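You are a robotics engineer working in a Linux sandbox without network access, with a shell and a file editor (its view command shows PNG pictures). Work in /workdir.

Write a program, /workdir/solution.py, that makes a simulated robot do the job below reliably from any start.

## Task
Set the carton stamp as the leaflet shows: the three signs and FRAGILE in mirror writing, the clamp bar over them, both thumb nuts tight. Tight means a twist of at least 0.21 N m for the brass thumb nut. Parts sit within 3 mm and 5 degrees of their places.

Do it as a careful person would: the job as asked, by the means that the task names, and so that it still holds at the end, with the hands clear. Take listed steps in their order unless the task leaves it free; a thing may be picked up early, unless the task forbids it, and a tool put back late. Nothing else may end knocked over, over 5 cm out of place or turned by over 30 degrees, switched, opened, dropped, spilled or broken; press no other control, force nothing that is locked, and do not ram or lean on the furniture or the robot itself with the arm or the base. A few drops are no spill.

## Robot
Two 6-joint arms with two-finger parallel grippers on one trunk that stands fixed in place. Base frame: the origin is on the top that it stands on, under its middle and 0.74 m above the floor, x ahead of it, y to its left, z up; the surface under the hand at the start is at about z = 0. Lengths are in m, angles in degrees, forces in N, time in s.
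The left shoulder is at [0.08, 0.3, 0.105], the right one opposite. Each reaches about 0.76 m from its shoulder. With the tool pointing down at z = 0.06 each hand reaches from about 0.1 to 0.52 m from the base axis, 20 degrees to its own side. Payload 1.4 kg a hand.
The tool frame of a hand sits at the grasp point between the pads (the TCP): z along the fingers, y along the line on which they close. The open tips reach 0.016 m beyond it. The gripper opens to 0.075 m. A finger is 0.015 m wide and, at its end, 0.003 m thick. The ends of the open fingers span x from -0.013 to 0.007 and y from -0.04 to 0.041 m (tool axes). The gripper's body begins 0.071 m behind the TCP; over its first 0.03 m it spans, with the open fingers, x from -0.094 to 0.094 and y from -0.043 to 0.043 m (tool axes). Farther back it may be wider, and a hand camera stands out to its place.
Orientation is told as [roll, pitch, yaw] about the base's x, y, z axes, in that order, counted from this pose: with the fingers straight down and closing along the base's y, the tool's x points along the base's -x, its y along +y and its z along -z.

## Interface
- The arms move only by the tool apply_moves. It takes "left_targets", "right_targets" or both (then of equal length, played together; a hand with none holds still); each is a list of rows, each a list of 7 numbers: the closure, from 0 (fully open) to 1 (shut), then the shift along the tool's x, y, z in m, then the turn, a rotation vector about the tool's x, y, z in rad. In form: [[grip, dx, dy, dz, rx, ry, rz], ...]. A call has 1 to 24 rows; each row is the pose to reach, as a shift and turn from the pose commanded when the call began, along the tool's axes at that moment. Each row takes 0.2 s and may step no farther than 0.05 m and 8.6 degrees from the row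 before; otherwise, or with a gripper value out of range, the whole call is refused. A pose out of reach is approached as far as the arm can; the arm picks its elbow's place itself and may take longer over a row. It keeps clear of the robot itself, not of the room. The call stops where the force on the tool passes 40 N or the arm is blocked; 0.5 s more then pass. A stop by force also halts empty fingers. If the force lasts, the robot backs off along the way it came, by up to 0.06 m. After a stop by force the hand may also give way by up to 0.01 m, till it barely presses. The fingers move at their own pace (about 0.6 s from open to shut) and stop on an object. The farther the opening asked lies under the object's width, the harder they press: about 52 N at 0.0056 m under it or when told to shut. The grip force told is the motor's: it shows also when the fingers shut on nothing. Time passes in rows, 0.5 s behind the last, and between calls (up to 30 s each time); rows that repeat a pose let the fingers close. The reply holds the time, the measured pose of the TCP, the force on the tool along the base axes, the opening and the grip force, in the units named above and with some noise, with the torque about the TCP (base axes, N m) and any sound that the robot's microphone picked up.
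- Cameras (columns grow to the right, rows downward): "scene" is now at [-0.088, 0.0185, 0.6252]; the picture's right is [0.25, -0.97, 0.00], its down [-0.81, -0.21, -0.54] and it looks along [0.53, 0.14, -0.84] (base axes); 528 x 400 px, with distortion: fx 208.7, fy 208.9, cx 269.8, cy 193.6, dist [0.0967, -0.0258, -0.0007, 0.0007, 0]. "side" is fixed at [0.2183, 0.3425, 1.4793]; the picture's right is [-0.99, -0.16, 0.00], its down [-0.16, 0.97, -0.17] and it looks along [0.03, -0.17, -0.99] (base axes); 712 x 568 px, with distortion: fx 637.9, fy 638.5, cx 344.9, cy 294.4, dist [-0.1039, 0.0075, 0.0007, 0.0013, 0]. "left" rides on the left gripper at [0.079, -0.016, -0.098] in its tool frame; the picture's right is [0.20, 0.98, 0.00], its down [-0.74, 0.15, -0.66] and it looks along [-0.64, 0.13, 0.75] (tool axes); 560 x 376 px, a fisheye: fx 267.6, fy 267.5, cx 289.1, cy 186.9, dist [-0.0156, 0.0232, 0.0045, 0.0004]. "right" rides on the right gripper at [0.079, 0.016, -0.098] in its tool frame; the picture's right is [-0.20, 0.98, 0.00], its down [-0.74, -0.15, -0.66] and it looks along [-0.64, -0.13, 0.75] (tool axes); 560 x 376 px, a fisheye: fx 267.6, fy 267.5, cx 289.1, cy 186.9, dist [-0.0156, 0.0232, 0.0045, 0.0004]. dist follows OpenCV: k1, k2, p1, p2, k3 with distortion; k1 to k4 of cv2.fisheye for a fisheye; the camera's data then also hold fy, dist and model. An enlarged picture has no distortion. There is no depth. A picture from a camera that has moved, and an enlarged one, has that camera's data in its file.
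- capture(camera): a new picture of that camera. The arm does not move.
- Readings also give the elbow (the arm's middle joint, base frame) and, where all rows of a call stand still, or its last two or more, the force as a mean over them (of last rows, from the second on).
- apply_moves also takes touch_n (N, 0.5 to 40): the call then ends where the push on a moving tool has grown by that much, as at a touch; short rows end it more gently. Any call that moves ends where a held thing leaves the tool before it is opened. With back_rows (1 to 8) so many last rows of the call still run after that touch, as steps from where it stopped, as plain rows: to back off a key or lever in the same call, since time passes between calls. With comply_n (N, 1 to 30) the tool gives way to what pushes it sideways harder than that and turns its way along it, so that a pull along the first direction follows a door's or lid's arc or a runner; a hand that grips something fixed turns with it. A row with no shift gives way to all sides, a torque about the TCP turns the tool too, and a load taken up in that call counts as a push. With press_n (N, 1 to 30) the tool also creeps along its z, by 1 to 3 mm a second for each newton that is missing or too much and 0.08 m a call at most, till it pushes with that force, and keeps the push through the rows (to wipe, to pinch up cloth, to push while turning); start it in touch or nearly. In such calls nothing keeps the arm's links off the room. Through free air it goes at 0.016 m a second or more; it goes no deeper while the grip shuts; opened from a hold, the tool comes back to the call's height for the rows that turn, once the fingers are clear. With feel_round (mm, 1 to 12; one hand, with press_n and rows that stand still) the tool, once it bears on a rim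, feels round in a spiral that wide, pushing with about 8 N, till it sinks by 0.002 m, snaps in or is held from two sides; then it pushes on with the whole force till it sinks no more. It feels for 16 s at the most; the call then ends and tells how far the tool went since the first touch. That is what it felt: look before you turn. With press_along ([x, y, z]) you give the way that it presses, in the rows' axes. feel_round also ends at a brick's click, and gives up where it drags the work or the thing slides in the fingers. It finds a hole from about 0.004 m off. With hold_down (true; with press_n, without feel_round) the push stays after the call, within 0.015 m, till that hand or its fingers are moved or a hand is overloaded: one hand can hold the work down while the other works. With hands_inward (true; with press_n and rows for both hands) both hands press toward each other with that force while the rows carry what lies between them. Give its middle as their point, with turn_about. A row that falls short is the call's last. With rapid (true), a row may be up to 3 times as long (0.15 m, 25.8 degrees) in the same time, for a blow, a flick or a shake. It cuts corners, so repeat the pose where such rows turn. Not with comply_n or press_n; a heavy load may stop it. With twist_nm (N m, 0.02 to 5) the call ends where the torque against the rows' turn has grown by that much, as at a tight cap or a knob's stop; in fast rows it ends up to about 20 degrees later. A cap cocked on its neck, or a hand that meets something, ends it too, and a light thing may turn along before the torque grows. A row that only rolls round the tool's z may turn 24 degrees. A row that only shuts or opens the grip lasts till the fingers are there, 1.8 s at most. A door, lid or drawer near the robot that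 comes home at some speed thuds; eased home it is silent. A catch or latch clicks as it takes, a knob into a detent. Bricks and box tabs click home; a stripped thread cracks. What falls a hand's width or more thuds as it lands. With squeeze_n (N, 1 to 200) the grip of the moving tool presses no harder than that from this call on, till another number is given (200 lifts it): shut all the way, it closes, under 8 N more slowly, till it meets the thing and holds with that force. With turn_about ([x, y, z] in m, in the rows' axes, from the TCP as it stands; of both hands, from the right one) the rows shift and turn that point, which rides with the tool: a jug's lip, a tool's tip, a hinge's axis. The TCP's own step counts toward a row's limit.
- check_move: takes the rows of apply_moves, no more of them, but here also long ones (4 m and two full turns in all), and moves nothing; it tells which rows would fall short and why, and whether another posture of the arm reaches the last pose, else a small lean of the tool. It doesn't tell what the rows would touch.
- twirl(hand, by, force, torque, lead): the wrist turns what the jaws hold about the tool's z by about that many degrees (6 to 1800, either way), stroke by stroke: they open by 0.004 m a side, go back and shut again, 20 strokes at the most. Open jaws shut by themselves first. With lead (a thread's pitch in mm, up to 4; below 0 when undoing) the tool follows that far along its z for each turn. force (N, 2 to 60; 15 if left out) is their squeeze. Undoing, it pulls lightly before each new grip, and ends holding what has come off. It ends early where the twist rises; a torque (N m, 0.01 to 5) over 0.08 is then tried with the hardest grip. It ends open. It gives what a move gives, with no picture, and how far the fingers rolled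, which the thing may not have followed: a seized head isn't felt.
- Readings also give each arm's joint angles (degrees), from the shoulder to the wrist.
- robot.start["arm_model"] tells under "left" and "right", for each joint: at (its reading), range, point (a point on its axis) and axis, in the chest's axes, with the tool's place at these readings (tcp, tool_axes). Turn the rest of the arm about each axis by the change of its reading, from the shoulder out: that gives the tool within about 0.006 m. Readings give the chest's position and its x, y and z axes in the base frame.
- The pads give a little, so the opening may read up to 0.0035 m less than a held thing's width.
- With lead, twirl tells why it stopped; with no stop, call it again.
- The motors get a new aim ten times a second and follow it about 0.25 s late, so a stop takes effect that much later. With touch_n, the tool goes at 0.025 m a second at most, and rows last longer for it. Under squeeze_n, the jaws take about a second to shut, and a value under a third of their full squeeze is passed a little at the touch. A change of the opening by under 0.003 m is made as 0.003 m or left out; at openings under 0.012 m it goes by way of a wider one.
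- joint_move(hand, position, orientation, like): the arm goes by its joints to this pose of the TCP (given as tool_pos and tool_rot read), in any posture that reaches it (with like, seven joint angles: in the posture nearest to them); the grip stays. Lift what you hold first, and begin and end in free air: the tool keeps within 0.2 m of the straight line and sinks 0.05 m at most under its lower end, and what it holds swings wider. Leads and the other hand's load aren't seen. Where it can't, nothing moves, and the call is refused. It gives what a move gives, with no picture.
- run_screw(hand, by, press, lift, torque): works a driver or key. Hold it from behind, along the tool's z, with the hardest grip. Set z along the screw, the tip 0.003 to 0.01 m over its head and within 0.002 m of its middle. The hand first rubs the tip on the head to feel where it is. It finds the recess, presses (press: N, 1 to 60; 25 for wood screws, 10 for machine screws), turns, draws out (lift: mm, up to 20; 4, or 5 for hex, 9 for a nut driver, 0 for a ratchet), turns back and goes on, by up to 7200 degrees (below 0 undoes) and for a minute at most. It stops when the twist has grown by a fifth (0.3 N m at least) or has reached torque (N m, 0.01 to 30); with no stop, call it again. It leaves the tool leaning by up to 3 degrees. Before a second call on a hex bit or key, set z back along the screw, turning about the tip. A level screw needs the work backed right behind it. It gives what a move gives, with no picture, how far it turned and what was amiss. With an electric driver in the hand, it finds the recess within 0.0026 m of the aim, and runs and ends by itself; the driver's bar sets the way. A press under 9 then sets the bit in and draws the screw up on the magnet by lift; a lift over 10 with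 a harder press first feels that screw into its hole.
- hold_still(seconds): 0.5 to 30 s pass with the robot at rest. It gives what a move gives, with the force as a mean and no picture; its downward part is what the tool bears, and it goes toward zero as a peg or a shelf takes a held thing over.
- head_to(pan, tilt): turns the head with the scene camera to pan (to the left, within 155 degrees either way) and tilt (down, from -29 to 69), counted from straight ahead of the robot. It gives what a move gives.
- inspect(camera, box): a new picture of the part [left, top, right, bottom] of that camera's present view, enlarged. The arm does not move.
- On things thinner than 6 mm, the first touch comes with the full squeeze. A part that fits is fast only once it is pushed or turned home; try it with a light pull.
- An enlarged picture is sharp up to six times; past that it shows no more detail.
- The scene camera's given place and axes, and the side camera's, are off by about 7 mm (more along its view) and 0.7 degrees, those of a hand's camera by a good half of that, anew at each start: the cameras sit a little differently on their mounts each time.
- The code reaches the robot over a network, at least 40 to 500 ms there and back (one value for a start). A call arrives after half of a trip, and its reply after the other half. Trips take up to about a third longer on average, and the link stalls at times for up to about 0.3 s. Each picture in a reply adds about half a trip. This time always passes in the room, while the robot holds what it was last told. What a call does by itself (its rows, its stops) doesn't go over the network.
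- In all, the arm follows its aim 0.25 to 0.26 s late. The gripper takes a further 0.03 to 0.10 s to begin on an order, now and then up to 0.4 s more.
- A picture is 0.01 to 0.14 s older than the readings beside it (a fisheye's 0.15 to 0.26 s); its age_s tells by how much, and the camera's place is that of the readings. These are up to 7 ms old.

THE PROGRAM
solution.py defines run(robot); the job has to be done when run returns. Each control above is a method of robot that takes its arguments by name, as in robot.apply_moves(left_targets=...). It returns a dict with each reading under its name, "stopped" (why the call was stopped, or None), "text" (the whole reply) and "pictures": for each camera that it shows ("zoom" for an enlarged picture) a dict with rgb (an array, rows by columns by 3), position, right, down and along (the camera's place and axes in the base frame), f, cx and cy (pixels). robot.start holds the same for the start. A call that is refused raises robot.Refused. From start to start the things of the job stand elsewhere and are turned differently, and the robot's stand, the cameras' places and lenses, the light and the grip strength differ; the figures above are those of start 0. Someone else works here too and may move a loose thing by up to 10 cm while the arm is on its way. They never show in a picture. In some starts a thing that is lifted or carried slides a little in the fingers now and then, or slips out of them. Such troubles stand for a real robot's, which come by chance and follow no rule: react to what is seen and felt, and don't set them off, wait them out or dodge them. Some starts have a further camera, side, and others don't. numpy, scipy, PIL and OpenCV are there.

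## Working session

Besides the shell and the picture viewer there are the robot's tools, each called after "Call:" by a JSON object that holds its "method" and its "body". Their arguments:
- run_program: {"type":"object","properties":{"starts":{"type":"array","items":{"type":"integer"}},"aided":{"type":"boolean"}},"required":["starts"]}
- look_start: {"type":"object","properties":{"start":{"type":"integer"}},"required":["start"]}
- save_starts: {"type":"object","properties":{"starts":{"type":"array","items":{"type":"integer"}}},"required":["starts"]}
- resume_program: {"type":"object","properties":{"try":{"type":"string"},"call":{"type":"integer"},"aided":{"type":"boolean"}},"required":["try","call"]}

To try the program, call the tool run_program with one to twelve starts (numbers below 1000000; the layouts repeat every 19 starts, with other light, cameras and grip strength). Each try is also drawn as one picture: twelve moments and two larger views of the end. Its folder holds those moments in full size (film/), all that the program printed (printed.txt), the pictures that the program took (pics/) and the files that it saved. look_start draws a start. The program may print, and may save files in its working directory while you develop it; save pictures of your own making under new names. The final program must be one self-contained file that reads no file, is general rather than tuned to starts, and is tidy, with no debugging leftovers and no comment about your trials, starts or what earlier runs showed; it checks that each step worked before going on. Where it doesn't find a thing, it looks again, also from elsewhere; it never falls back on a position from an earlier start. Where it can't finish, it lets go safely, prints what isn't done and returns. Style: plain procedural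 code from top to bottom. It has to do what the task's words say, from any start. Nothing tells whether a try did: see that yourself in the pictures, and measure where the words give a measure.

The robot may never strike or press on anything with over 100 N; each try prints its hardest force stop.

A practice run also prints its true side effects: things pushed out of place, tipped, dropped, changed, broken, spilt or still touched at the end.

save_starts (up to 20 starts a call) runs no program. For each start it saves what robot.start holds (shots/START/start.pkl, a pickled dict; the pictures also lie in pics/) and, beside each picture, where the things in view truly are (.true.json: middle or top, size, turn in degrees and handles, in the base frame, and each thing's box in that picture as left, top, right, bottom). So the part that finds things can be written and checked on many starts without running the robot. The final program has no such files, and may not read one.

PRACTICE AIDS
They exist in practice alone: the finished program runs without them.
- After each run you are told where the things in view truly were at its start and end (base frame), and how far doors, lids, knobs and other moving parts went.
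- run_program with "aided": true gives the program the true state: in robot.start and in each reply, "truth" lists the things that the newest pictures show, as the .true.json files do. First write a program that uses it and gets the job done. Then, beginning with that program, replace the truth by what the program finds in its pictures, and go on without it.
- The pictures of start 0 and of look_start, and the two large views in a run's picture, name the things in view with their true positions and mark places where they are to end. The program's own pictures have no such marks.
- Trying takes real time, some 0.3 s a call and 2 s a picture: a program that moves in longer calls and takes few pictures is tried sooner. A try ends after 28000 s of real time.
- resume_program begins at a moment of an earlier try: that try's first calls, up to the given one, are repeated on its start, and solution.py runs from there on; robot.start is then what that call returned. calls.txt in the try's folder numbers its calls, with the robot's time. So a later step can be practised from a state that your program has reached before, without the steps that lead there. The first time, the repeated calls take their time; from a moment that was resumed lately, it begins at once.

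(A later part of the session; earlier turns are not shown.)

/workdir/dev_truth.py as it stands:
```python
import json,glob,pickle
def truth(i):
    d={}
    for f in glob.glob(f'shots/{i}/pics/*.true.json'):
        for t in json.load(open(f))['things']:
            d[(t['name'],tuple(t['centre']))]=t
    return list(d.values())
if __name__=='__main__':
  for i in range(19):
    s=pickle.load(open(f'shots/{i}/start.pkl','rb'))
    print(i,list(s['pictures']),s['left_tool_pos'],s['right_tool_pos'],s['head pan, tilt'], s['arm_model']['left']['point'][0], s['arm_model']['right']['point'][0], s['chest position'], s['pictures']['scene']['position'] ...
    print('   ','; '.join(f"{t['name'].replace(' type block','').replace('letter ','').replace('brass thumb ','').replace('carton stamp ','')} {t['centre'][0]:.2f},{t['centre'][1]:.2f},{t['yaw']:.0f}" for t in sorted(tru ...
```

View /workdir/v/b.png

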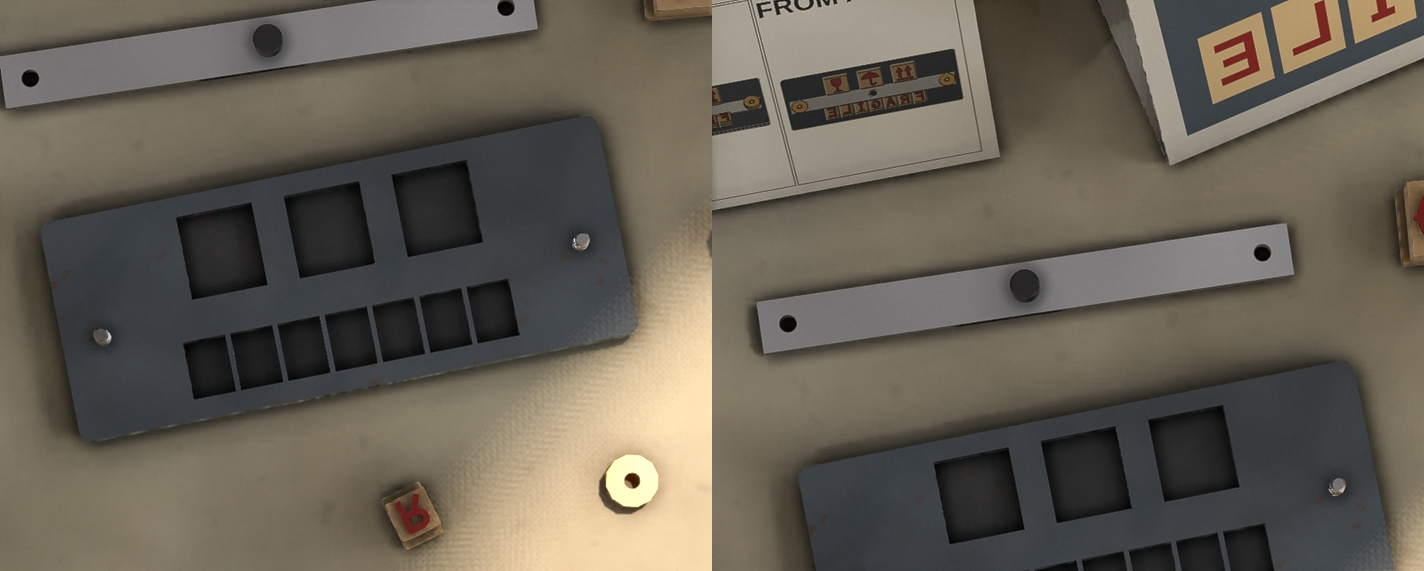

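```bash
cd /workdir
cat > solution.py <<'E'
import cv2, numpy as np, time, os
from scipy.spatial.transform import Rotation as Ro
R0=np.diag([-1.,1,-1])
def rot(rpy): return Ro.from_euler('xyz',rpy,degrees=True).as_matrix()@R0
def run(robot):
    print(os.getcwd(), os.listdir('.'))
    print([m for m in dir(robot) if not m.startswith('_')])
    st={'r':robot.start}
    def go(h,p,rpy,g=0,**kw):
        r=st['r']; P=np.array(r[h+'_tool_pos']); R=rot(r[h+'_tool_rot'])
        d=R.T@(np.array(p)-P); w=Ro.from_matrix(R.T@rot(rpy)).as_rotvec()
        n=int(max(np.linalg.norm(d)/0.03,np.linalg.norm(w)/0.12,1))+1
        rows=[[g,*(d*k/n),*(w*k/n)] for k in range(1,n+1)]+[[g,*d,*w]]*2
        t=time.time()
        if kw.pop('chk',0): print(robot.check_move(**{h+'_targets':rows}))
        r=robot.apply_moves(**{h+'_targets':rows},**kw); st['r']=r
        print('go',p,rpy,'->',r[h+'_tool_pos'],r[h+'_tool_rot'],r[h+'_force'],r[h+'_joint angles'],r['clock'],list(r['pictures']),round(time.time()-t,2))
        return r
    r=go('left',[0.3,0.15,0.12],[0,0,0],chk=1)
    print(r['text'])
    print({k:v for k,v in r.items() if k not in('text','pictures','truth')})
    for p,rpy in [([0.3,0.15,0.12],[0,0,0]),([0.33,0.06,0.10],[0,0,0]),([0.33,0.06,0.10],[0,0,-90]),([0.33,0.06,0.10],[0,0,-90]),([0.30,0.06,0.05],[0,0,-90])]:
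        go('left',p,rpy)
        t=time.time(); robot.capture(camera='left'); print('cap',time.time()-t)
    t=time.time(); r=robot.inspect(camera='left',box=[140,60,420,250]); print('insp',time.time()-t, r['text'])
    print({k:(v if k!='rgb' else v.shape) for k,v in r['pictures']['zoom'].items()})
    r=robot.inspect(camera='scene',box=[180,100,360,240])
    r=robot.joint_move(hand='right',position=[0.3,-0.35,0.15],orientation=[0,0,90]); print(r['text']); st['r']=r
    r=robot.head_to(pan=-30,tilt=55); print(r['text'], list(r['pictures']))
    r=robot.inspect(camera='scene',box=[180,100,360,240])
    r=robot.inspect(camera='side',box=[250,60,450,220])
    r=robot.hold_still(seconds=0.5); print(r['text'])
E
```

```text
(no output)
```

Call:
{"method": "run_program", "body": {"starts": [0]}}

```text
start 0: the program ran to its end; ended at 19 s after 19 calls; force stops 0; side effects: none; picture: runs/004_start0/film.png
truly, at the start (base frame, m): letter f type block middle [0.148, 0.128, 0.014], turned -49.0 degrees; letter r type block middle [0.13, 0.456, 0.014], turned 25.0 degrees; letter a type block middle [0.195, 0.023, 0.014], turned 166.0 degrees; letter g type block middle [0.347, 0.342, 0.014], turned 139.0 degrees; letter i type block middle [0.323, 0.413, 0.014], turned -68.0 degrees; letter l type block middle [0.272, 0.543, 0.014], turned 63.0 degrees; letter e type block middle [0.176, 0.076, 0.014], turned -52.0 degrees; arrows type block middle [0.393, -0.163, 0.014], turned -64.0 degrees; umbrella type block middle [0.349, -0.242, 0.014], turned -53.0 degrees; glass type block middle [0.468, -0.153, 0.014], turned 13.0 degrees; clamp bar middle [0.441, 0.171, 0.009], turned -99.0 degrees; brass thumb nut middle [0.286, -0.329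, 0.006], turned 134.0 degrees; brass thumb nut middle [0.195, -0.188, 0.006], turned -70.0 degrees; letter k type block middle [0.407, 0.41, 0.014], turned -90.0 degrees; letter p type block middle [0.275, 0.344, 0.014], turned 0.0 degrees; carton stamp leaflet middle [0.635, 0.263, 0.133], turned -99.0 degrees
truly, at the end (base frame, m): letter f type block middle [0.148, 0.128, 0.014], turned -49.0 degrees; letter r type block middle [0.13, 0.456, 0.014], turned 25.0 degrees; letter a type block middle [0.195, 0.023, 0.014], turned 166.0 degrees; letter g type block middle [0.347, 0.342, 0.014], turned 139.0 degrees; letter i type block middle [0.323, 0.413, 0.014], turned -68.0 degrees; letter l type block middle [0.272, 0.543, 0.014], turned 63.0 degrees; letter e type block middle [0.176, 0.076, 0.014], turned -52.0 degrees; arrows type block middle [0.393, -0.163, 0.014], turned -64.0 degrees; umbrella type block middle [0.349, -0.242, 0.014], turned -53.0 degrees; glass type block middle [0.468, -0.153, 0.014], turned 13.0 degrees; clamp bar middle [0.441, 0.171, 0.009], turned -99.0 degrees; brass thumb nut middle [0.286, -0.329, 0.006], turned 134.0 degrees; brass thumb nut middle [0.195, -0.188, 0.006], turned -70.0 degrees; iron type chase middle [0.327, 0.05, 0.015], turned -90.0 degrees; letter p type block middle [0.275, 0.344, 0.014], turned 0.0 degrees; type setting chart middle [0.62, -0.205, 0.107], turned -98.0 degrees
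.65 times; it has an f, cx and cy of its own
{'position': array([0.2848, 0.1394, 0.1494]), 'right': array([0.9827, 0.1849, 0.0042]), 'down': array([ 0.1367, -0.7421,  0.6562]), 'along': array([ 0.1245, -0.6443, -0.7546]), 'f': 441.4, 'cx': 302.2, 'cy': 348.8, 'age_s': 0.161, 'rgb': (560, 560, 3)}
clock: 15.5
left_tool_pos: [0.3003, 0.0598, 0.0513]
left_tool_rot: [0.1, 0.0, -91.0]
left_force: [3.4, -2.3, 0.5]
left_torque: [0.05, -0.03, -0.03]
left_grip_width: 0.075
left_grip_force: 0.0
left_joint angles: [50.0, 23.5, 0.0, 92.9, 63.5, 90.1, -41.0]
left_elbow: [0.141, 0.2041, 0.347]
right_tool_pos: [0.3041, -0.3489, 0.1498]
right_tool_rot: [-0.3, -0.2, 89.9]
right_force: [3.5, 1.7, 1.6]
right_torque: [-0.02, -0.01, -0.04]
right_grip_width: 0.075
right_grip_force: 0.2
right_joint angles: [-1.3, -6.2, 0.0, 104.7, 81.1, 89.8, -91.2]
right_elbow: [0.052, -0.3, 0.3681]
chest position: [0.0, -0.0001, 0.1052]
chest axes: [[1.0, 0.0, 0.0], [0.0, 1.0, 0.0], [0.0, 0.0, 1.0]]
head pan, tilt: [14.4, 57.1]
clock: 17.1
left_tool_pos: [0.3002, 0.0598, 0.0513]
left_tool_rot: [0.1, 0.0, -91.0]
left_force: [2.8, -2.8, 0.5]
left_torque: [0.05, -0.02, -0.03]
left_grip_width: 0.075
left_grip_force: 0.2
left_joint angles: [50.0, 23.5, 0.0, 93.0, 63.5, 90.1, -41.0]
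left_elbow: [0.141, 0.2041, 0.347]
right_tool_pos: [0.3039, -0.3489, 0.15]
right_tool_rot: [-0.3, -0.2, 89.9]
right_force: [3.0, 1.4, 2.0]
right_torque: [0.01, -0.03, -0.03]
right_grip_width: 0.075
right_grip_force: 0.1
right_joint angles: [-1.3, -6.2, 0.0, 104.8, 81.1, 89.8, -91.2]
right_elbow: [0.0512, -0.3002, 0.3671]
chest position: [0.0, -0.0001, 0.1052]
chest axes: [[1.0, 0.0, 0.0], [0.0, 1.0, 0.0], [0.0, 0.0, 1.0]]
head pan, tilt: [-30.0, 55.1] []
clock: 18.8
left_tool_pos: [0.3001, 0.0598, 0.0513]
left_tool_rot: [0.1, 0.0, -91.0]
left_force: [3.0, -2.6, -0.2]
left_mean force: [2.65, -2.5, 0.34]
left_torque: [0.04, 0.0, 0.01]
left_grip_width: 0.075
left_grip_force: 0.1
left_joint angles: [50.0, 23.5, 0.0, 93.0, 63.5, 90.1, -41.0]
left_elbow: [0.141, 0.2041, 0.347]
right_tool_pos: [0.3038, -0.349, 0.1499]
right_tool_rot: [-0.3, -0.2, 89.9]
right_force: [2.6, 0.9, 1.5]
right_mean force: [2.53, 0.64, 1.12]
right_torque: [0.04, 0.01, -0.02]
right_grip_width: 0.075
right_grip_force: 0.1
right_joint angles: [-1.3, -6.2, 0.0, 104.8, 81.1, 89.8, -91.2]
right_elbow: [0.0512, -0.3002, 0.3671]
chest position: [0.0, -0.0001, 0.1052]
chest axes: [[1.0, 0.0, 0.0], [0.0, 1.0, 0.0], [0.0, 0.0, 1.0]]
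head pan, tilt: [-30.0, 55.1]
```

```bash
cd /workdir && head -c 4500 runs/004_start0/printed.txt; ls runs/004_start0/pics/*.png; ls runs/004_start0/film
```

```text
/workdir/runs/004_start0 ['.link', 'solution.py', 'printed.txt', 'pics']
['Refused', 'start']
{'stopped': None, 'text': 'every row is in reach', 'every row is in reach': '', 'pictures': {}}
go [0.3, 0.15, 0.12] [0, 0, 0] -> [0.301, 0.1497, 0.1186] [-0.1, 0.8, 0.1] [3.4, -0.2, 0.6] [27.6, 11.5, 0.0, 93.5, 75.7, 89.5, 27.6] 2.4 [] 1.12
clock: 2.4
left_tool_pos: [0.301, 0.1497, 0.1186]
left_tool_rot: [-0.1, 0.8, 0.1]
left_force: [3.4, -0.2, 0.6]
left_mean force: [4.55, -1.85, 1.71]
left_torque: [-0.03, 0.07, -0.02]
left_grip_width: 0.075
left_grip_force: 0.1
left_joint angles: [27.6, 11.5, 0.0, 93.5, 75.7, 89.5, 27.6]
left_elbow: [0.1239, 0.2659, 0.364]
right_tool_pos: [0.3942, -0.2949, 0.1234]
right_tool_rot: [0.4, 2.3, 0.1]
right_force: [-0.3, -0.4, 0.0]
right_mean force: [-0.01, -0.21, 0.08]
right_torque: [0.03, 0.01, 0.0]
right_grip_width: 0.075
right_grip_force: 0.1
right_joint angles: [0.6, 26.2, 0.0, 73.1, 83.1, 89.5, 0.5]
right_elbow: [0.196, -0.2992, 0.3421]
left joints allow a turn about the tool's z of: [150.0, -90.0]
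chest position: [0.0, -0.0001, 0.1052]
chest axes: [[1.0, 0.0, 0.0], [0.0, 1.0, 0.0], [0.0, 0.0, 1.0]]
head pan, tilt: [14.4, 57.1]
{'stopped': None, 'clock': 2.4, 'left_tool_pos': [0.301, 0.1497, 0.1186], 'left_tool_rot': [-0.1, 0.8, 0.1], 'left_force': [3.4, -0.2, 0.6], 'left_mean force': [4.55, -1.85, 1.71], 'left_torque': [-0.03, 0.07, -0.02], 'left_grip_width': 0.075, 'left_grip_force': 0.1, 'left_joint angles': [27.6, 11.5, 0.0, 93.5, 75.7, 89.5, 27.6], 'left_elbow': [0.1239, 0.2659, 0.364], 'right_tool_pos': [0.3942, -0.2949, 0.1234], 'right_tool_rot': [0.4, 2.3, 0.1], 'right_force': [-0.3, -0.4, 0.0], 'right_mean force': [-0.01, -0.21, 0.08], 'right_torque': [0.03, 0.01, 0.0], 'right_grip_width': 0.075, 'right_grip_force': 0.1, 'right_joint angles': [0.6, 26.2, 0.0, 73.1, 83.1, 89.5, 0.5], 'right_elbow': [0.196, -0.2992, 0.3421], "left joints allow a turn about the tool's z of": [150.0, -90.0], 'chest position': [0.0, -0.0001, 0.1052], 'chest axes': [[1.0, 0.0, 0.0], [0.0, 1.0, 0.0], [0.0, 0.0, 1.0]], 'head pan, tilt': [14.4, 57.1]}
go [0.3, 0.15, 0.12] [0, 0, 0] -> [0.2998, 0.1505, 0.1199] [0.0, 0.0, -0.1] [0.8, 0.3, -0.5] [27.7, 10.6, 0.0, 94.1, 75.2, 90.0, 27.6] 3.8 [] 0.62
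cap 0.6784853935241699
go [0.33, 0.06, 0.1] [0, 0, 0] -> [0.3286, 0.0598, 0.1045] [-0.9, -1.0, -0.3] [-2.8, 2.8, -1.5] [37.5, 26.3, 0.0, 76.6, 75.8, 89.9, 37.2] 5.9 [] 0.84
cap 0.820584774017334
go [0.33, 0.06, 0.1] [0, 0, -90] -> [0.3324, 0.0603, 0.0925] [-0.9, 1.5, -88.9] [2.7, -2.3, 0.9] [46.2, 29.2, 0.0, 75.5, 77.0, 90.3, -42.7] 10.0 [] 1.76
cap 0.6555311679840088
go [0.33, 0.06, 0.1] [0, 0, -90] -> [0.33, 0.0608, 0.0998] [0.2, 0.2, -90.1] [1.8, -2.0, 0.1] [46.5, 26.8, 0.0, 77.0, 76.1, 90.3, -43.6] 11.7 [] 0.74
cap 0.8190872669219971
go [0.3, 0.06, 0.05] [0, 0, -90] -> [0.3004, 0.0598, 0.0513] [0.1, 0.0, -91.0] [2.8, -2.1, 0.6] [49.9, 23.5, 0.0, 92.9, 63.5, 90.1, -41.0] 13.4 [] 0.7
cap 0.5996525287628174
insp 0.6932957172393799 1.65 times; it has an f, cx and cy of its own
{'position': array([0.2848, 0.1394, 0.1494]), 'right': array([0.9827, 0.1849, 0.0042]), 'down': array([ 0.1367, -0.7421,  0.6562]), 'along': array([ 0.1245, -0.6443, -0.7546]), 'f': 441.4, 'cx': 302.2, 'cy': 348.8, 'age_s': 0.161, 'rgb': (560, 560, 3)}
clock: 15.5
left_tool_pos: [0.3003, 0.0598, 0.0513]
left_tool_rot: [0.1, 0.0, -91.0]
left_force: [3.4, -2.3, 0.5]
left_torque: [0.05, -0.03, -0.03]
left_grip_width: 0.075
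left_grip_force: 0.0
left_joint angles: [50.0, 23.5, 0.0, 92.9, 63.5, 90.1, -41.0]
left_elbow: [0.141, 0.2041, 0.347]
right_tool_pos: [0.3041, -0.3489, 0.1498]
right_tool_rot: [-0.3, -0.2, 89.9]
right_force: [3.5, 1.7, 1.6]
right_torque: [-0.02, -0.01, -0.04]
right_grip_width: 0.075
right_grip_force: 0.2
right_joint angles: [-1.3, -6.2, 0.0, 104.7, 81.1, 89.8, -91.2]
right_elbow: [0.052, -0.3, 0.3681]
chest position: [0.0, -0.0001, 0.1052]
chest axes: [[1.0, 0.0, 0.0], [0.0, 1.0, 0.0], [0.0, 0.0, 1.0]]
head pan, tilt: [14.4, 57.1]
clock: 17.1
left_tool_pos: [0.3002, 0.0598, 0.0513]
left_tool_rot: [0.1, 0.0, -91.0]
left_force: [2.8, -2.8, 0.5]
left_torque: [0.05, -0.02, -0.03]
left_grip_width: 0.075
left_grip_force: 0.2
left_joint angles: [50.0, 23.5, 0.0, 93.0, 63.5, 90.1, -41.0]
left_elbow: [0.141, 0.2041, 0.347]
right_tool_pos: [0.3039, -0.3489, 0.15]
right_tool_rot: [-0.3, -0.2, 89.9]
right_force: [3.0, 1.4, 2.0]
right_torque: [0.01, -0.03, -0.03]
right_grip_width: 0.075
right_grip_force: 0.1
right_joint angles: [-1.3, -6.2runs/004_start0/pics/000_left.png
runs/004_start0/pics/000_right.png
runs/004_start0/pics/000_scene.png
runs/004_start0/pics/000_side.png
runs/004_start0/pics/004_left.png
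runs/004_start0/pics/007_left.png
runs/004_start0/pics/009_left.png
runs/004_start0/pics/012_left.png
runs/004_start0/pics/014_left.png
runs/004_start0/pics/015_zoom.png
runs/004_start0/pics/016_zoom.png
runs/004_start0/pics/020_zoom.png
runs/004_start0/pics/021_zoom.png
00_0s.png
01_0s.png
02_6s.png
03_6s.png
04_6s.png
05_12s.png
06_12s.png
07_17s.png
08_17s.png
09_17s.png
10_19s.png
11_19s.png
```

```bash
cd /workdir && cat > mont.py <<'E'
import sys,cv2,numpy as np
def mont(fs,out,cols=3,w=None):
    ims=[cv2.imread(f) if isinstance(f,str) else f for f in fs]
    if w: ims=[cv2.resize(i,(w,int(i.shape[0]*w/i.shape[1])),interpolation=cv2.INTER_AREA) for i in ims]
    H=max(i.shape[0] for i in ims); W=max(i.shape[1] for i in ims)
    rows=(len(ims)+cols-1)//cols
    o=np.zeros((rows*H,cols*W,3),np.uint8)
    for k,i in enumerate(ims): o[k//cols*H:k//cols*H+i.shape[0],k%cols*W:k%cols*W+i.shape[1]]=i
    cv2.imwrite(out,o)
if __name__=='__main__':
    mont(sys.argv[3:],'v/a.png',int(sys.argv[1]),int(sys.argv[2]))
E
P=runs/004_start0/pics; python3 mont.py 3 0 $P/007_left.png $P/012_left.png $P/014_left.png $P/015_zoom.png $P/020_zoom.png $P/021_zoom.png
```

```text
(no output)
```

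View /workdir/v/a.png

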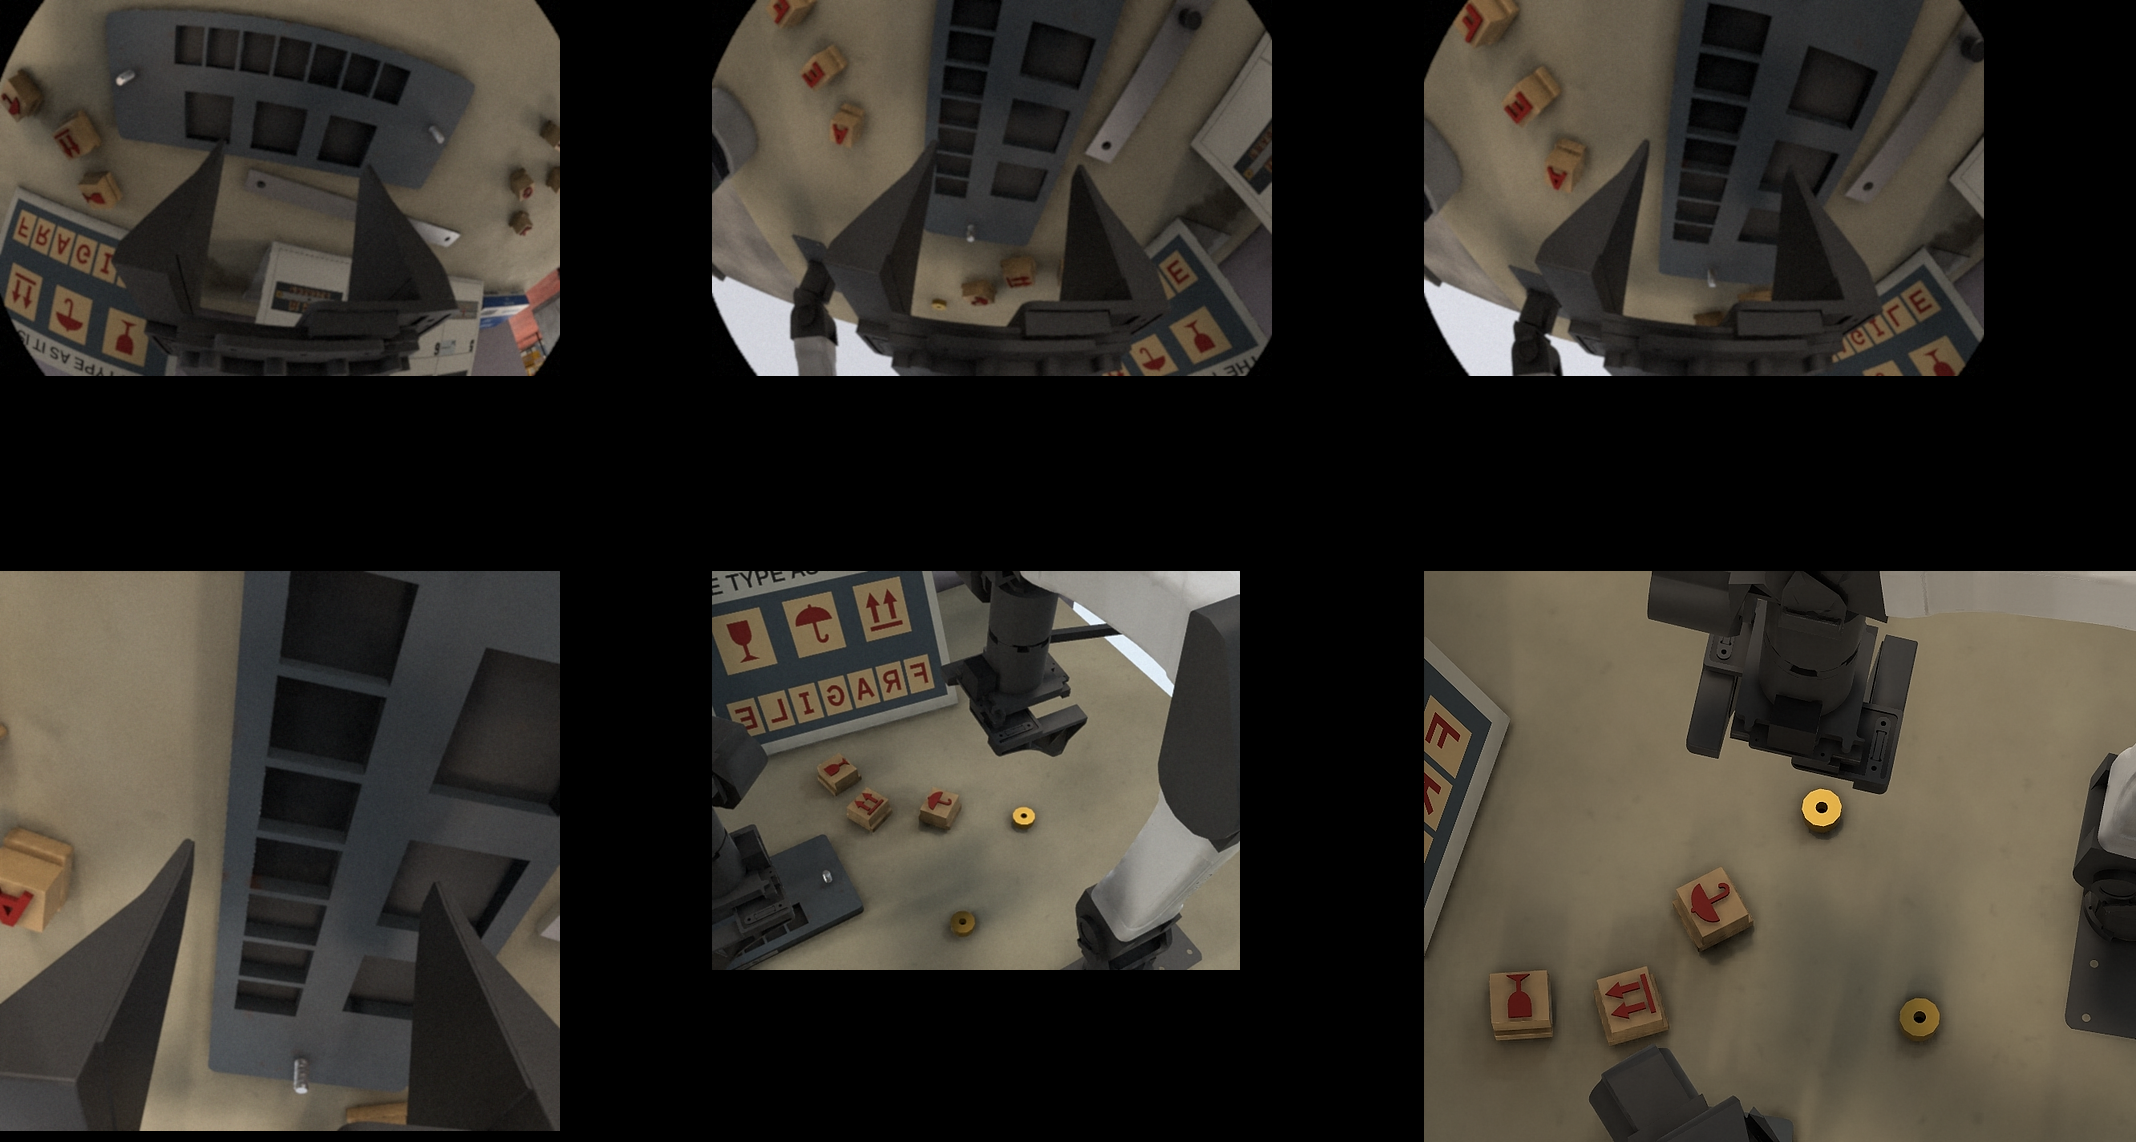

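```bash
cd /workdir && cat > geo.py <<'E'
import cv2, numpy as np, json
from scipy.spatial.transform import Rotation as Ro
R0=np.diag([-1.,1,-1])
def rot(rpy): return Ro.from_euler('xyz',rpy,degrees=True).as_matrix()@R0
def load(f):
    p=json.load(open(f[:-4]+'.json')); p['rgb']=cv2.imread(f)[:,:,::-1].copy(); return p
def campose(p):
    T=np.eye(4); R=np.array([p['right'],p['down'],p['along']]).T
    u,_,vt=np.linalg.svd(R); T[:3,:3]=u@vt; T[:3,3]=p['position']; return T
def projc(p,X):
    x,y,z=X[...,0],X[...,1],X[...,2]
    m=p.get('model')
    if m=='fisheye':
        r=np.hypot(x,y)+1e-12; t=np.arctan2(r,z); k=p['dist']; t2=t*t
        s=t*(1+t2*(k[0]+t2*(k[1]+t2*(k[2]+t2*k[3]))))/r; a,b=x*s,y*s
    else:
        a,b=x/z,y/z
        if m=='radial':
            k=p['dist']; r2=a*a+b*b; s=1+r2*(k[0]+r2*(k[1]+r2*k[4]))
            a,b=a*s+2*k[2]*a*b+k[3]*(r2+2*a*a), b*s+k[2]*(r2+2*b*b)+2*k[3]*a*b
    return np.stack([p['f']*a+p['cx'],p.get('fy',p['f'])*b+p['cy']],-1)
def proj(p,X,T=None):
    T=campose(p) if T is None else T
    return projc(p,(np.asarray(X)-T[:3,3])@T[:3,:3])
def ortho(p,c,z,half,res,T=None,yaw=0):
    """top view, picture up = +x(rot yaw), picture left = +y"""
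    u=np.arange(-half[1],half[1],res)+res/2; v=np.arange(-half[0],half[0],res)+res/2
    U,V=np.meshgrid(u,v); a=np.radians(yaw)
    X=np.stack([c[0]-V*np.cos(a)+U*np.sin(a),c[1]-V*np.sin(a)-U*np.cos(a),0*U+z],-1)
    m=proj(p,X,T).astype(np.float32)
    return cv2.remap(p['rgb'],m[...,0],m[...,1],cv2.INTER_CUBIC)
E
python3 - <<'E'
from geo import *
p=load('runs/003_start1/pics/006_zoom.png')
o=ortho(p,(0.327,0.25),0.012,(0.1,0.2),0.0002)
g=cv2.cvtColor(o,cv2.COLOR_RGB2GRAY).astype(float)
cv2.imwrite('v/a.png',np.clip(o[:,:,::-1]*1.8,0,255))
E
```

```text
[ WARN:0@0.460] global loadsave.cpp:1063 imwrite_ Unsupported depth image for selected encoder is fallbacked to CV_8U.
```

View /workdir/v/a.png

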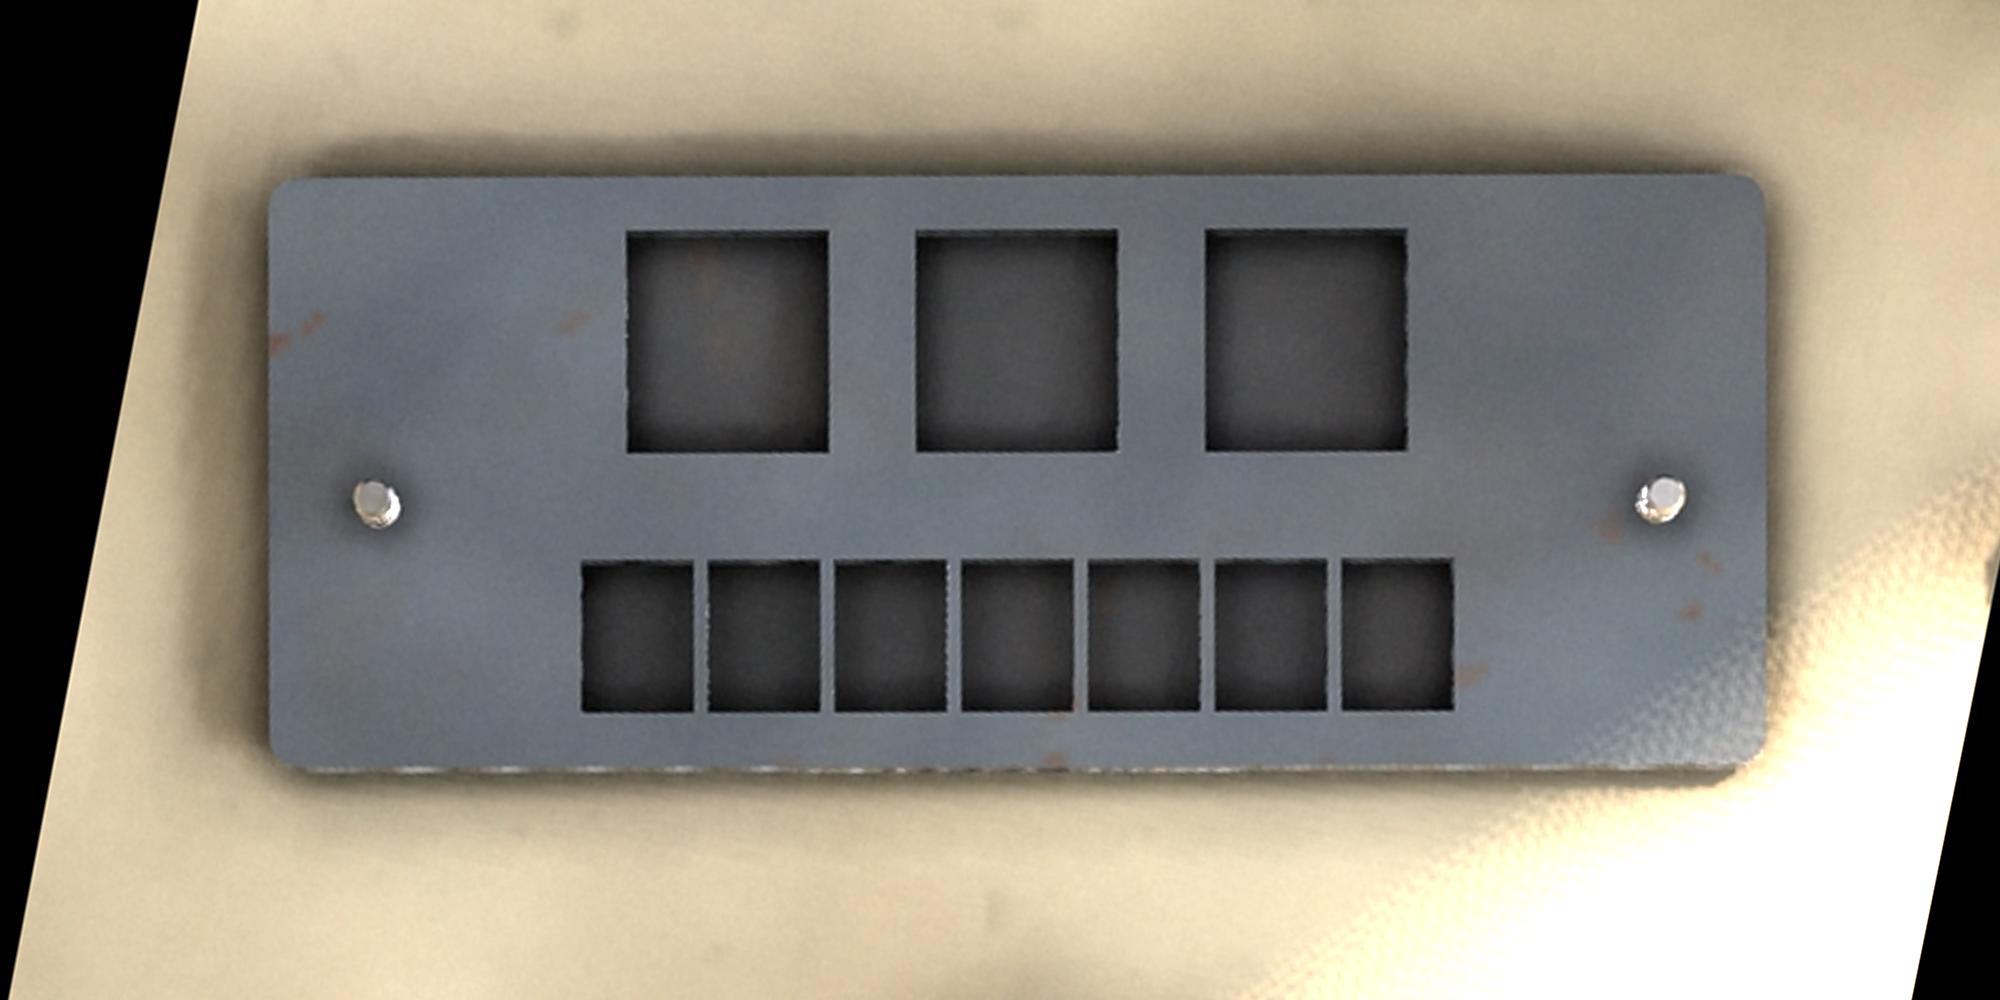

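```bash
cd /workdir
python3 - <<'E'
import pickle,numpy as np
np.set_printoptions(precision=4,suppress=True)
for i in (0,1):
  s=pickle.load(open(f'shots/{i}/start.pkl','rb'))
  for h in('left','right'):
    m=s['arm_model'][h]; P=np.array(m['point']); A=np.array(m['axis']); R=np.array(m['tool_axes']).T; t=np.array(m['tcp']); q=m['at']
    n=A[1]; rad=np.cross(n,[0,0,1])
    def ang(v): return np.degrees(np.arctan2(v@rad,v[2]))
    print(h,q,'az',np.degrees(np.arctan2(rad[1],rad[0])))
    print(' L1',np.linalg.norm(P[3]-P[1]),ang(P[3]-P[1])-q[1],'L2',np.linalg.norm(P[4]-P[3]),ang(P[4]-P[3])-q[1]-q[3])
    print(' in tool',[(R.T@(P[k]-t)) for k in (4,5,6)],[R.T@A[k] for k in (4,5,6)])
    W=P[6]+A[6]*((P[5]-P[6])@A[6]); print(' W',R.T@(W-t),np.linalg.norm(W-P[4]),ang(W-P[4])-q[1]-q[3]-q[4], ang(A[5])-q[1]-q[3]-q[4],(W-P[0])@n)
E
```

```text
left [0.57, 25.37, 0.0, 75.42, 80.17, 89.43, 0.64] az -0.5672096869233378
 L1 0.2640507148257698 -0.00620710179282824 L2 0.2522527898755532 -13.766679734875765
 in tool [array([-0.044 , -0.0007, -0.2404]), array([-0.0835, -0.0004, -0.1663]), array([-0.0441,  0.0001, -0.1311])] [array([-0.0112,  1.    , -0.0099]), array([-1.    , -0.0112, -0.    ]), array([-0., -0., -1.])]
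 W [-0.0441  0.0001 -0.1663] 0.07404874398893438 -360.02805620638213 -89.99742329261862 4.168137448413035e-05
right [0.55, 26.17, 0.0, 73.09, 83.04, 89.56, 0.51] az 0.5500225870469493
 L1 0.2640438789292416 -0.010477119934712675 L2 0.25228961532334226 -13.761065731716513
 in tool [array([-0.044 ,  0.0005, -0.2404]), array([-0.0835,  0.0004, -0.1663]), array([-0.044 ,  0.    , -0.1311])] [array([0.0089, 1.    , 0.0077]), array([ 1.    , -0.0089,  0.    ]), array([-0.    , -0.0001,  1.0001])]
 W [-0.044   0.     -0.1663] 0.07407175756363199 -359.9912904042489 -270.00204471218257 4.772826030558126e-05
left [-62.09, 21.68, 0.0, 82.03, 75.73, 90.14, -61.82] az 62.09468636921201
 L1 0.2640335774101468 -0.026202336755346778 L2 0.2522539593346357 -13.755428208955578
 in tool [array([-0.0439,  0.    , -0.2403]), array([-0.0627,  0.0348, -0.1663]), array([-0.044, -0.   , -0.131])] [array([0.8815, 0.4723, 0.0025]), array([-0.4723,  0.8814,  0.0001]), array([ 0.    ,  0.    , -1.0001])]
 W [-0.044  -0.     -0.1663] 0.07398680123284464 -0.0017471553113210803 -89.99577959100795 -4.542417811516498e-05
right [0.43, 26.35, 0.0, 73.71, 81.85, 89.55, 0.69] az 0.42398102944275956
 L1 0.26403795181753703 0.002702766224256692 L2 0.2522343949583403 -13.765073382712579
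 in tool [array([-0.044 ,  0.0006, -0.2403]), array([-0.0835,  0.0005, -0.1663]), array([-0.0439, -0.    , -0.1309])] [array([0.012 , 1.    , 0.0078]), array([ 0.9999, -0.0119,  0.    ]), array([0., 0., 1.])]
 W [-0.0439 -0.     -0.1663] 0.07402172012022763 -359.96172059205446 -269.9959892766493 -2.7842757690987787e-05
```

```bash
cd /workdir && cat > exlib.py <<'E'
import cv2, numpy as np, time, os, pickle
from scipy.spatial.transform import Rotation as Ro
R0=np.diag([-1.,1,-1])
def rot(rpy): return Ro.from_euler('xyz',rpy,degrees=True).as_matrix()@R0
def pose(p,R):
    T=np.eye(4); T[:3,:3]=R; T[:3,3]=p; return T
def Rz(a): return Ro.from_euler('z',a,degrees=True).as_matrix()
def Ry(a): return Ro.from_euler('y',a,degrees=True).as_matrix()
def Rx(a): return Ro.from_euler('x',a,degrees=True).as_matrix()
SIDE={'left':1,'right':-1}
LO=np.array([-148,-88,2,-88,2,-118.]);HI=np.array([173,118,175,88,178,118.])
def fk(h,q):
    s=SIDE[h]; az=-s*q[0]; a=np.radians([q[1],q[1]+q[2]-13.76,q[1]+q[2]+q[3]]); L=np.array([.264,.25225,.074])
    W=np.array([.06,.3*s,.105])+Rz(az)@[.02+L@np.sin(a),0,L@np.cos(a)]
    R=Rz(az)@Ry(q[1]+q[2]+q[3]-180)@Rx(s*(q[4]-90))@Rz(s*q[5])@R0
    return pose(W-R@[-.044,0,-.1663],R)
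def ik(h,T):
    s=SIDE[h]; W=T[:3,3]+T[:3,:3]@[-.044,0,-.1663]-[.06,.3*s,.105]
    az=np.degrees(np.arctan2(W[1],W[0])); p,r,y=Ro.from_matrix(Rz(-az)@T[:3,:3]@R0).as_euler('YXZ',degrees=True)
    u=np.hypot(W[0],W[1])-.02+.074*np.sin(np.radians(p)); v=W[2]+.074*np.cos(np.radians(p))
    d=np.hypot(u,v); c=(d*d-.264**2-.25225**2)/(2*.264*.25225)
    if abs(c)>1: return None
    e=np.arccos(c); a1=np.degrees(np.arctan2(u,v)-np.arctan2(.25225*np.sin(e),.264+.25225*c)); q2=np.degrees(e)+13.76
    return np.array([-s*az,a1,q2,p+180-a1-q2,90+s*r,s*y])
def margin(h,T):
    q=ik(h,T)
    return -99 if q is None else min((q-LO).min(),(HI-q).min())
S={'log':[]}
def init(robot):
    S['robot']=robot; S['r']=robot.start; S['g']={'left':0,'right':0}
    S['cmd']={h:read(h) for h in SIDE}
def read(h): return pose(S['r'][h+'_tool_pos'],rot(S['r'][h+'_tool_rot']))
def joints(h): return np.delete(S['r'][h+'_joint angles'],2)
def brief(h):
    r=S['r']; return f"t={r['clock']} p={r[h+'_tool_pos']} r={r[h+'_tool_rot']} F={r[h+'_force']} M={r[h+'_torque']} w={r[h+'_grip_width']} gf={r[h+'_grip_force']} stop={r['stopped']}"
def jgo(h,T):
    e=Ro.from_matrix(T[:3,:3]@R0).as_euler('xyz',degrees=True)
    q=ik(h,T)
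    S['r']=S['robot'].joint_move(hand=h,position=[float(x) for x in T[:3,3]],orientation=[float(x) for x in e],like=[float(x) for x in np.insert(q,2,0)]); S['cmd'][h]=T
def go(h,T,g=None,step=0.04,rest=1,**kw):
    if g is not None: S['g'][h]=g
    D=np.linalg.inv(S['cmd'][h])@T; d=D[:3,3]; w=Ro.from_matrix(D[:3,:3]).as_rotvec()
    n=int(max(np.linalg.norm(d)/step,np.linalg.norm(w)/0.14))+1
    rows=[[S['g'][h],*(d*k/n),*(w*k/n)] for k in list(range(1,n+1))+[n]*rest]
    S['r']=S['robot'].apply_moves(**{h+'_targets':[[float(x) for x in r] for r in rows]},**kw)
    S['cmd'][h]=T if not S['r']['stopped'] else read(h)
    return S['r']
def snap(h,box=None,tag=None):
    r=S['robot'].capture(camera=h) if box is None else S['robot'].inspect(camera=h,box=[int(b) for b in box])
    p=r['pictures'][h if box is None else 'zoom']
    S['log'].append(dict(p=p,h=h,tag=tag,r={k:v for k,v in S['r'].items() if k not in('pictures',)},truth=r.get('truth'),cmd=S['cmd'].get(h)))
    return p
def save(): pickle.dump(S['log'],open('log.pkl','wb'))
E
cat > solution.py <<'E'
import sys; sys.path.insert(0,'/workdir')
from exlib import *
from geo import proj
def run(robot):
    init(robot)
    tr=robot.start['truth']; tr=tr['things'] if isinstance(tr,dict) else tr
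    for h in SIDE:
        print(h,np.round(ik(h,read(h)),1),joints(h))
    for t in tr:
        if 'chart' in t['name'] or 'leaflet' in t['name']: continue
        c=np.array(t['centre']); h='left' if c[1]>0 else 'right'
        for k,(da,tilt,dist) in enumerate([(0,25,0.10),(50,-15,0.08)]):
            best=None
            for yaw in range(-180,180,10):
                if k==1 and abs((yaw-t['yaw']-30+90)%180-90)>25: continue
                R=Rz(yaw)@Ry(-tilt)@R0
                cam=np.array([.079,0,-.098]); d=np.array([-.64,0,.75]) if k else Ry(17)@np.array([-.64,0,.75])
                P=c-R@(cam+d*(0.115+dist))
                P[2]=max(P[2],0.065)
                T=pose(P,R); m=min(margin(h,T),15)-100*max(P[0]-0.42,0)-0.01*abs(ik(h,T)[5] if ik(h,T) is not None else 0)
                if best is None or m>best[0]: best=(m,T)
            if best[0]<3: print('skip',t['name'],k); continue
            try: jgo(h,best[1])
            except robot.Refused as e: print(e); continue
            robot.hold_still(seconds=0.5)
            p=snap(h,tag=(t,k,'raw')); u=proj(p,c)
            w=70 if 'letter' in t['name'] or 'nut' in t['name'] else 85
            if 'bar' in t['name']: w=180
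            snap(h,[max(u[0]-w,0),max(u[1]-w,0),min(u[0]+w,559),min(u[1]+w,375)],tag=(t,k,'zoom'))
            print(t['name'],k,np.round(u),brief(h))
    save()
E
```

```text
(no output)
```

Call:
{"method": "run_program", "body": {"starts": [15], "aided": true}}

```text
start 15: the program ran to its end; ended at 81 s after 102 calls; force stops 0; side effects: none; picture: runs/005_start15/film.png
truly, at the start (base frame, m): letter f type block middle [0.365, 0.208, 0.014], turned -25.0 degrees; letter r type block middle [0.149, 0.073, 0.014], turned 81.0 degrees; letter a type block middle [0.212, 0.064, 0.014], turned 7.0 degrees; letter g type block middle [0.321, 0.409, 0.014], turned 138.0 degrees; letter i type block middle [0.332, 0.156, 0.014], turned 101.0 degrees; letter l type block middle [0.392, 0.264, 0.014], turned -134.0 degrees; letter e type block middle [0.154, 0.139, 0.014], turned -129.0 degrees; arrows type block middle [0.364, -0.388, 0.014], turned 126.0 degrees; umbrella type block middle [0.236, -0.249, 0.014], turned -168.0 degrees; glass type block middle [0.484, -0.353, 0.014], turned 164.0 degrees; clamp bar middle [0.471, 0.045, 0.009], turned -104.0 degrees; brass thumb nut middle [0.319, -0.316, 0.006], turned -26.0 degrees; brass thumb nut middle [0.444, -0.269, 0.006], turned 142.0 degrees; letter k type block middle [0.407, 0.31, 0.014], turned -90.0 degrees; letter p type block middle [0.275, 0.244, 0.014], turned 0.0 degrees; type setting chart middle [0.643, -0.31, 0.107], turned -100.0 degrees
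truly, at the end (base frame, m): letter f type block middle [0.365, 0.208, 0.014], turned -25.0 degrees; letter r type block middle [0.149, 0.073, 0.014], turned 81.0 degrees; letter a type block middle [0.212, 0.064, 0.014], turned 7.0 degrees; letter g type block middle [0.321, 0.409, 0.014], turned 138.0 degrees; letter i type block middle [0.332, 0.156, 0.014], turned 101.0 degrees; letter l type block middle [0.392, 0.264, 0.014], turned -134.0 degrees; letter e type block middle [0.154, 0.139, 0.014], turned -129.0 degrees; arrows type block middle [0.364, -0.388, 0.014], turned 126.0 degrees; umbrella type block middle [0.236, -0.249, 0.014], turned -168.0 degrees; glass type block middle [0.484, -0.353, 0.014], turned 164.0 degrees; clamp bar middle [0.471, 0.045, 0.009], turned -104.0 degrees; brass thumb nut middle [0.319, -0.316, 0.006], turned -26.0 degrees; brass thumb nut middle [0.444, -0.269, 0.006], turned 142.0 degrees; letter p type block middle [0.275, 0.244, 0.014], turned 0.0 degrees; letter k type block middle [0.407, 0.31, 0.014], turned -90.0 degrees; type setting chart middle [0.643, -0.31, 0.107], turned -100.0 degrees
9, -1.5] M=[-0.07, -0.01, 0.06] w=0.075 gf=0.1 stop=None
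letter l type block 0 [286. 103.] t=33.9 p=[0.3489, 0.2728, 0.1] r=[0.4, -25.0, -10.5] F=[2.6, -1.7, 2.2] M=[0.08, 0.01, -0.03] w=0.075 gf=0.0 stop=None
letter l type block 1 [274. 183.] t=37.1 p=[0.3735, 0.2366, 0.0728] r=[0.0, 14.2, 59.3] F=[-0.5, 0.2, -0.7] M=[0.07, -0.05, -0.04] w=0.075 gf=0.2 stop=None
it found no way there; nothing moved
letter e type block 1 [276. 179.] t=40.8 p=[0.1542, 0.1664, 0.0712] r=[0.0, 14.3, -89.3] F=[2.4, -2.1, -0.2] M=[-0.11, 0.01, 0.04] w=0.075 gf=0.1 stop=None
arrows type block 0 [287. 108.] t=44.1 p=[0.3224, -0.3707, 0.0987] r=[0.3, -24.3, -19.1] F=[3.5, -0.4, 2.0] M=[0.01, 0.05, -0.01] w=0.075 gf=0.1 stop=None
arrows type block 1 [304. 185.] t=47.3 p=[0.338, -0.3677, 0.0731] r=[-0.5, 14.4, -39.3] F=[-1.5, 1.3, -0.1] M=[-0.02, -0.04, 0.06] w=0.075 gf=0.1 stop=None
it found no way there; nothing moved
umbrella type block 1 [300. 185.] t=50.7 p=[0.2162, -0.2718, 0.0729] r=[0.5, 15.4, 49.2] F=[2.6, 0.6, 1.0] M=[0.05, 0.07, -0.05] w=0.075 gf=0.0 stop=None
glass type block 0 [291. 105.] t=53.9 p=[0.437, -0.3527, 0.1006] r=[-0.5, -25.4, 0.6] F=[0.2, -1.1, 1.1] M=[0.0, -0.01, 0.06] w=0.075 gf=0.0 stop=None
skip glass type block 1
clamp bar 0 [289. 106.] t=57.1 p=[0.4234, 0.0519, 0.0958] r=[-0.4, -24.9, -10.4] F=[-5.5, 4.7, -3.1] M=[-0.02, -0.01, -0.06] w=0.075 gf=0.0 stop=None
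skip clamp bar 1
brass thumb nut 0 [289. 106.] t=60.2 p=[0.2747, -0.3157, 0.0913] r=[0.1, -24.7, 0.4] F=[4.0, -0.9, 2.8] M=[0.02, 0.03, 0.07] w=0.075 gf=0.0 stop=None
brass thumb nut 1 [301. 185.] t=63.5 p=[0.287, -0.3266, 0.0653] r=[-0.1, 14.4, 19.2] F=[-6.1, 0.1, -1.4] M=[0.05, -0.07, -0.04] w=0.075 gf=0.1 stop=None
brass thumb nut 0 [293. 105.] t=66.4 p=[0.4001, -0.271, 0.0907] r=[-0.4, -24.6, 0.0] F=[2.8, 0.2, 1.6] M=[-0.03, 0.05, 0.02] w=0.075 gf=0.0 stop=None
skip brass thumb nut 1
letter k type block 0 [286. 106.] t=69.6 p=[0.3634, 0.3101, 0.0998] r=[0.4, -24.9, 0.0] F=[3.7, -1.4, 1.5] M=[0.04, 0.02, 0.04] w=0.075 gf=0.1 stop=None
letter k type block 1 [277. 185.] t=72.7 p=[0.3939, 0.3403, 0.0736] r=[0.4, 14.4, -69.3] F=[-5.5, 1.6, -1.4] M=[-0.08, -0.04, 0.04] w=0.075 gf=0.1 stop=None
letter p type block 0 [286. 104.] t=76.1 p=[0.2311, 0.2529, 0.1007] r=[0.3, -24.8, -10.2] F=[1.8, -2.3, 2.5] M=[0.1, 0.06, 0.07] w=0.075 gf=0.1 stop=None
letter p type block 1 [273. 186.] t=79.3 p=[0.2427, 0.2343, 0.0719] r=[0.3, 14.6, 19.5] F=[-3.7, -1.0, -0.7] M=[0.04, -0.02, -0.04] w=0.075 gf=0.2 stop=None
```

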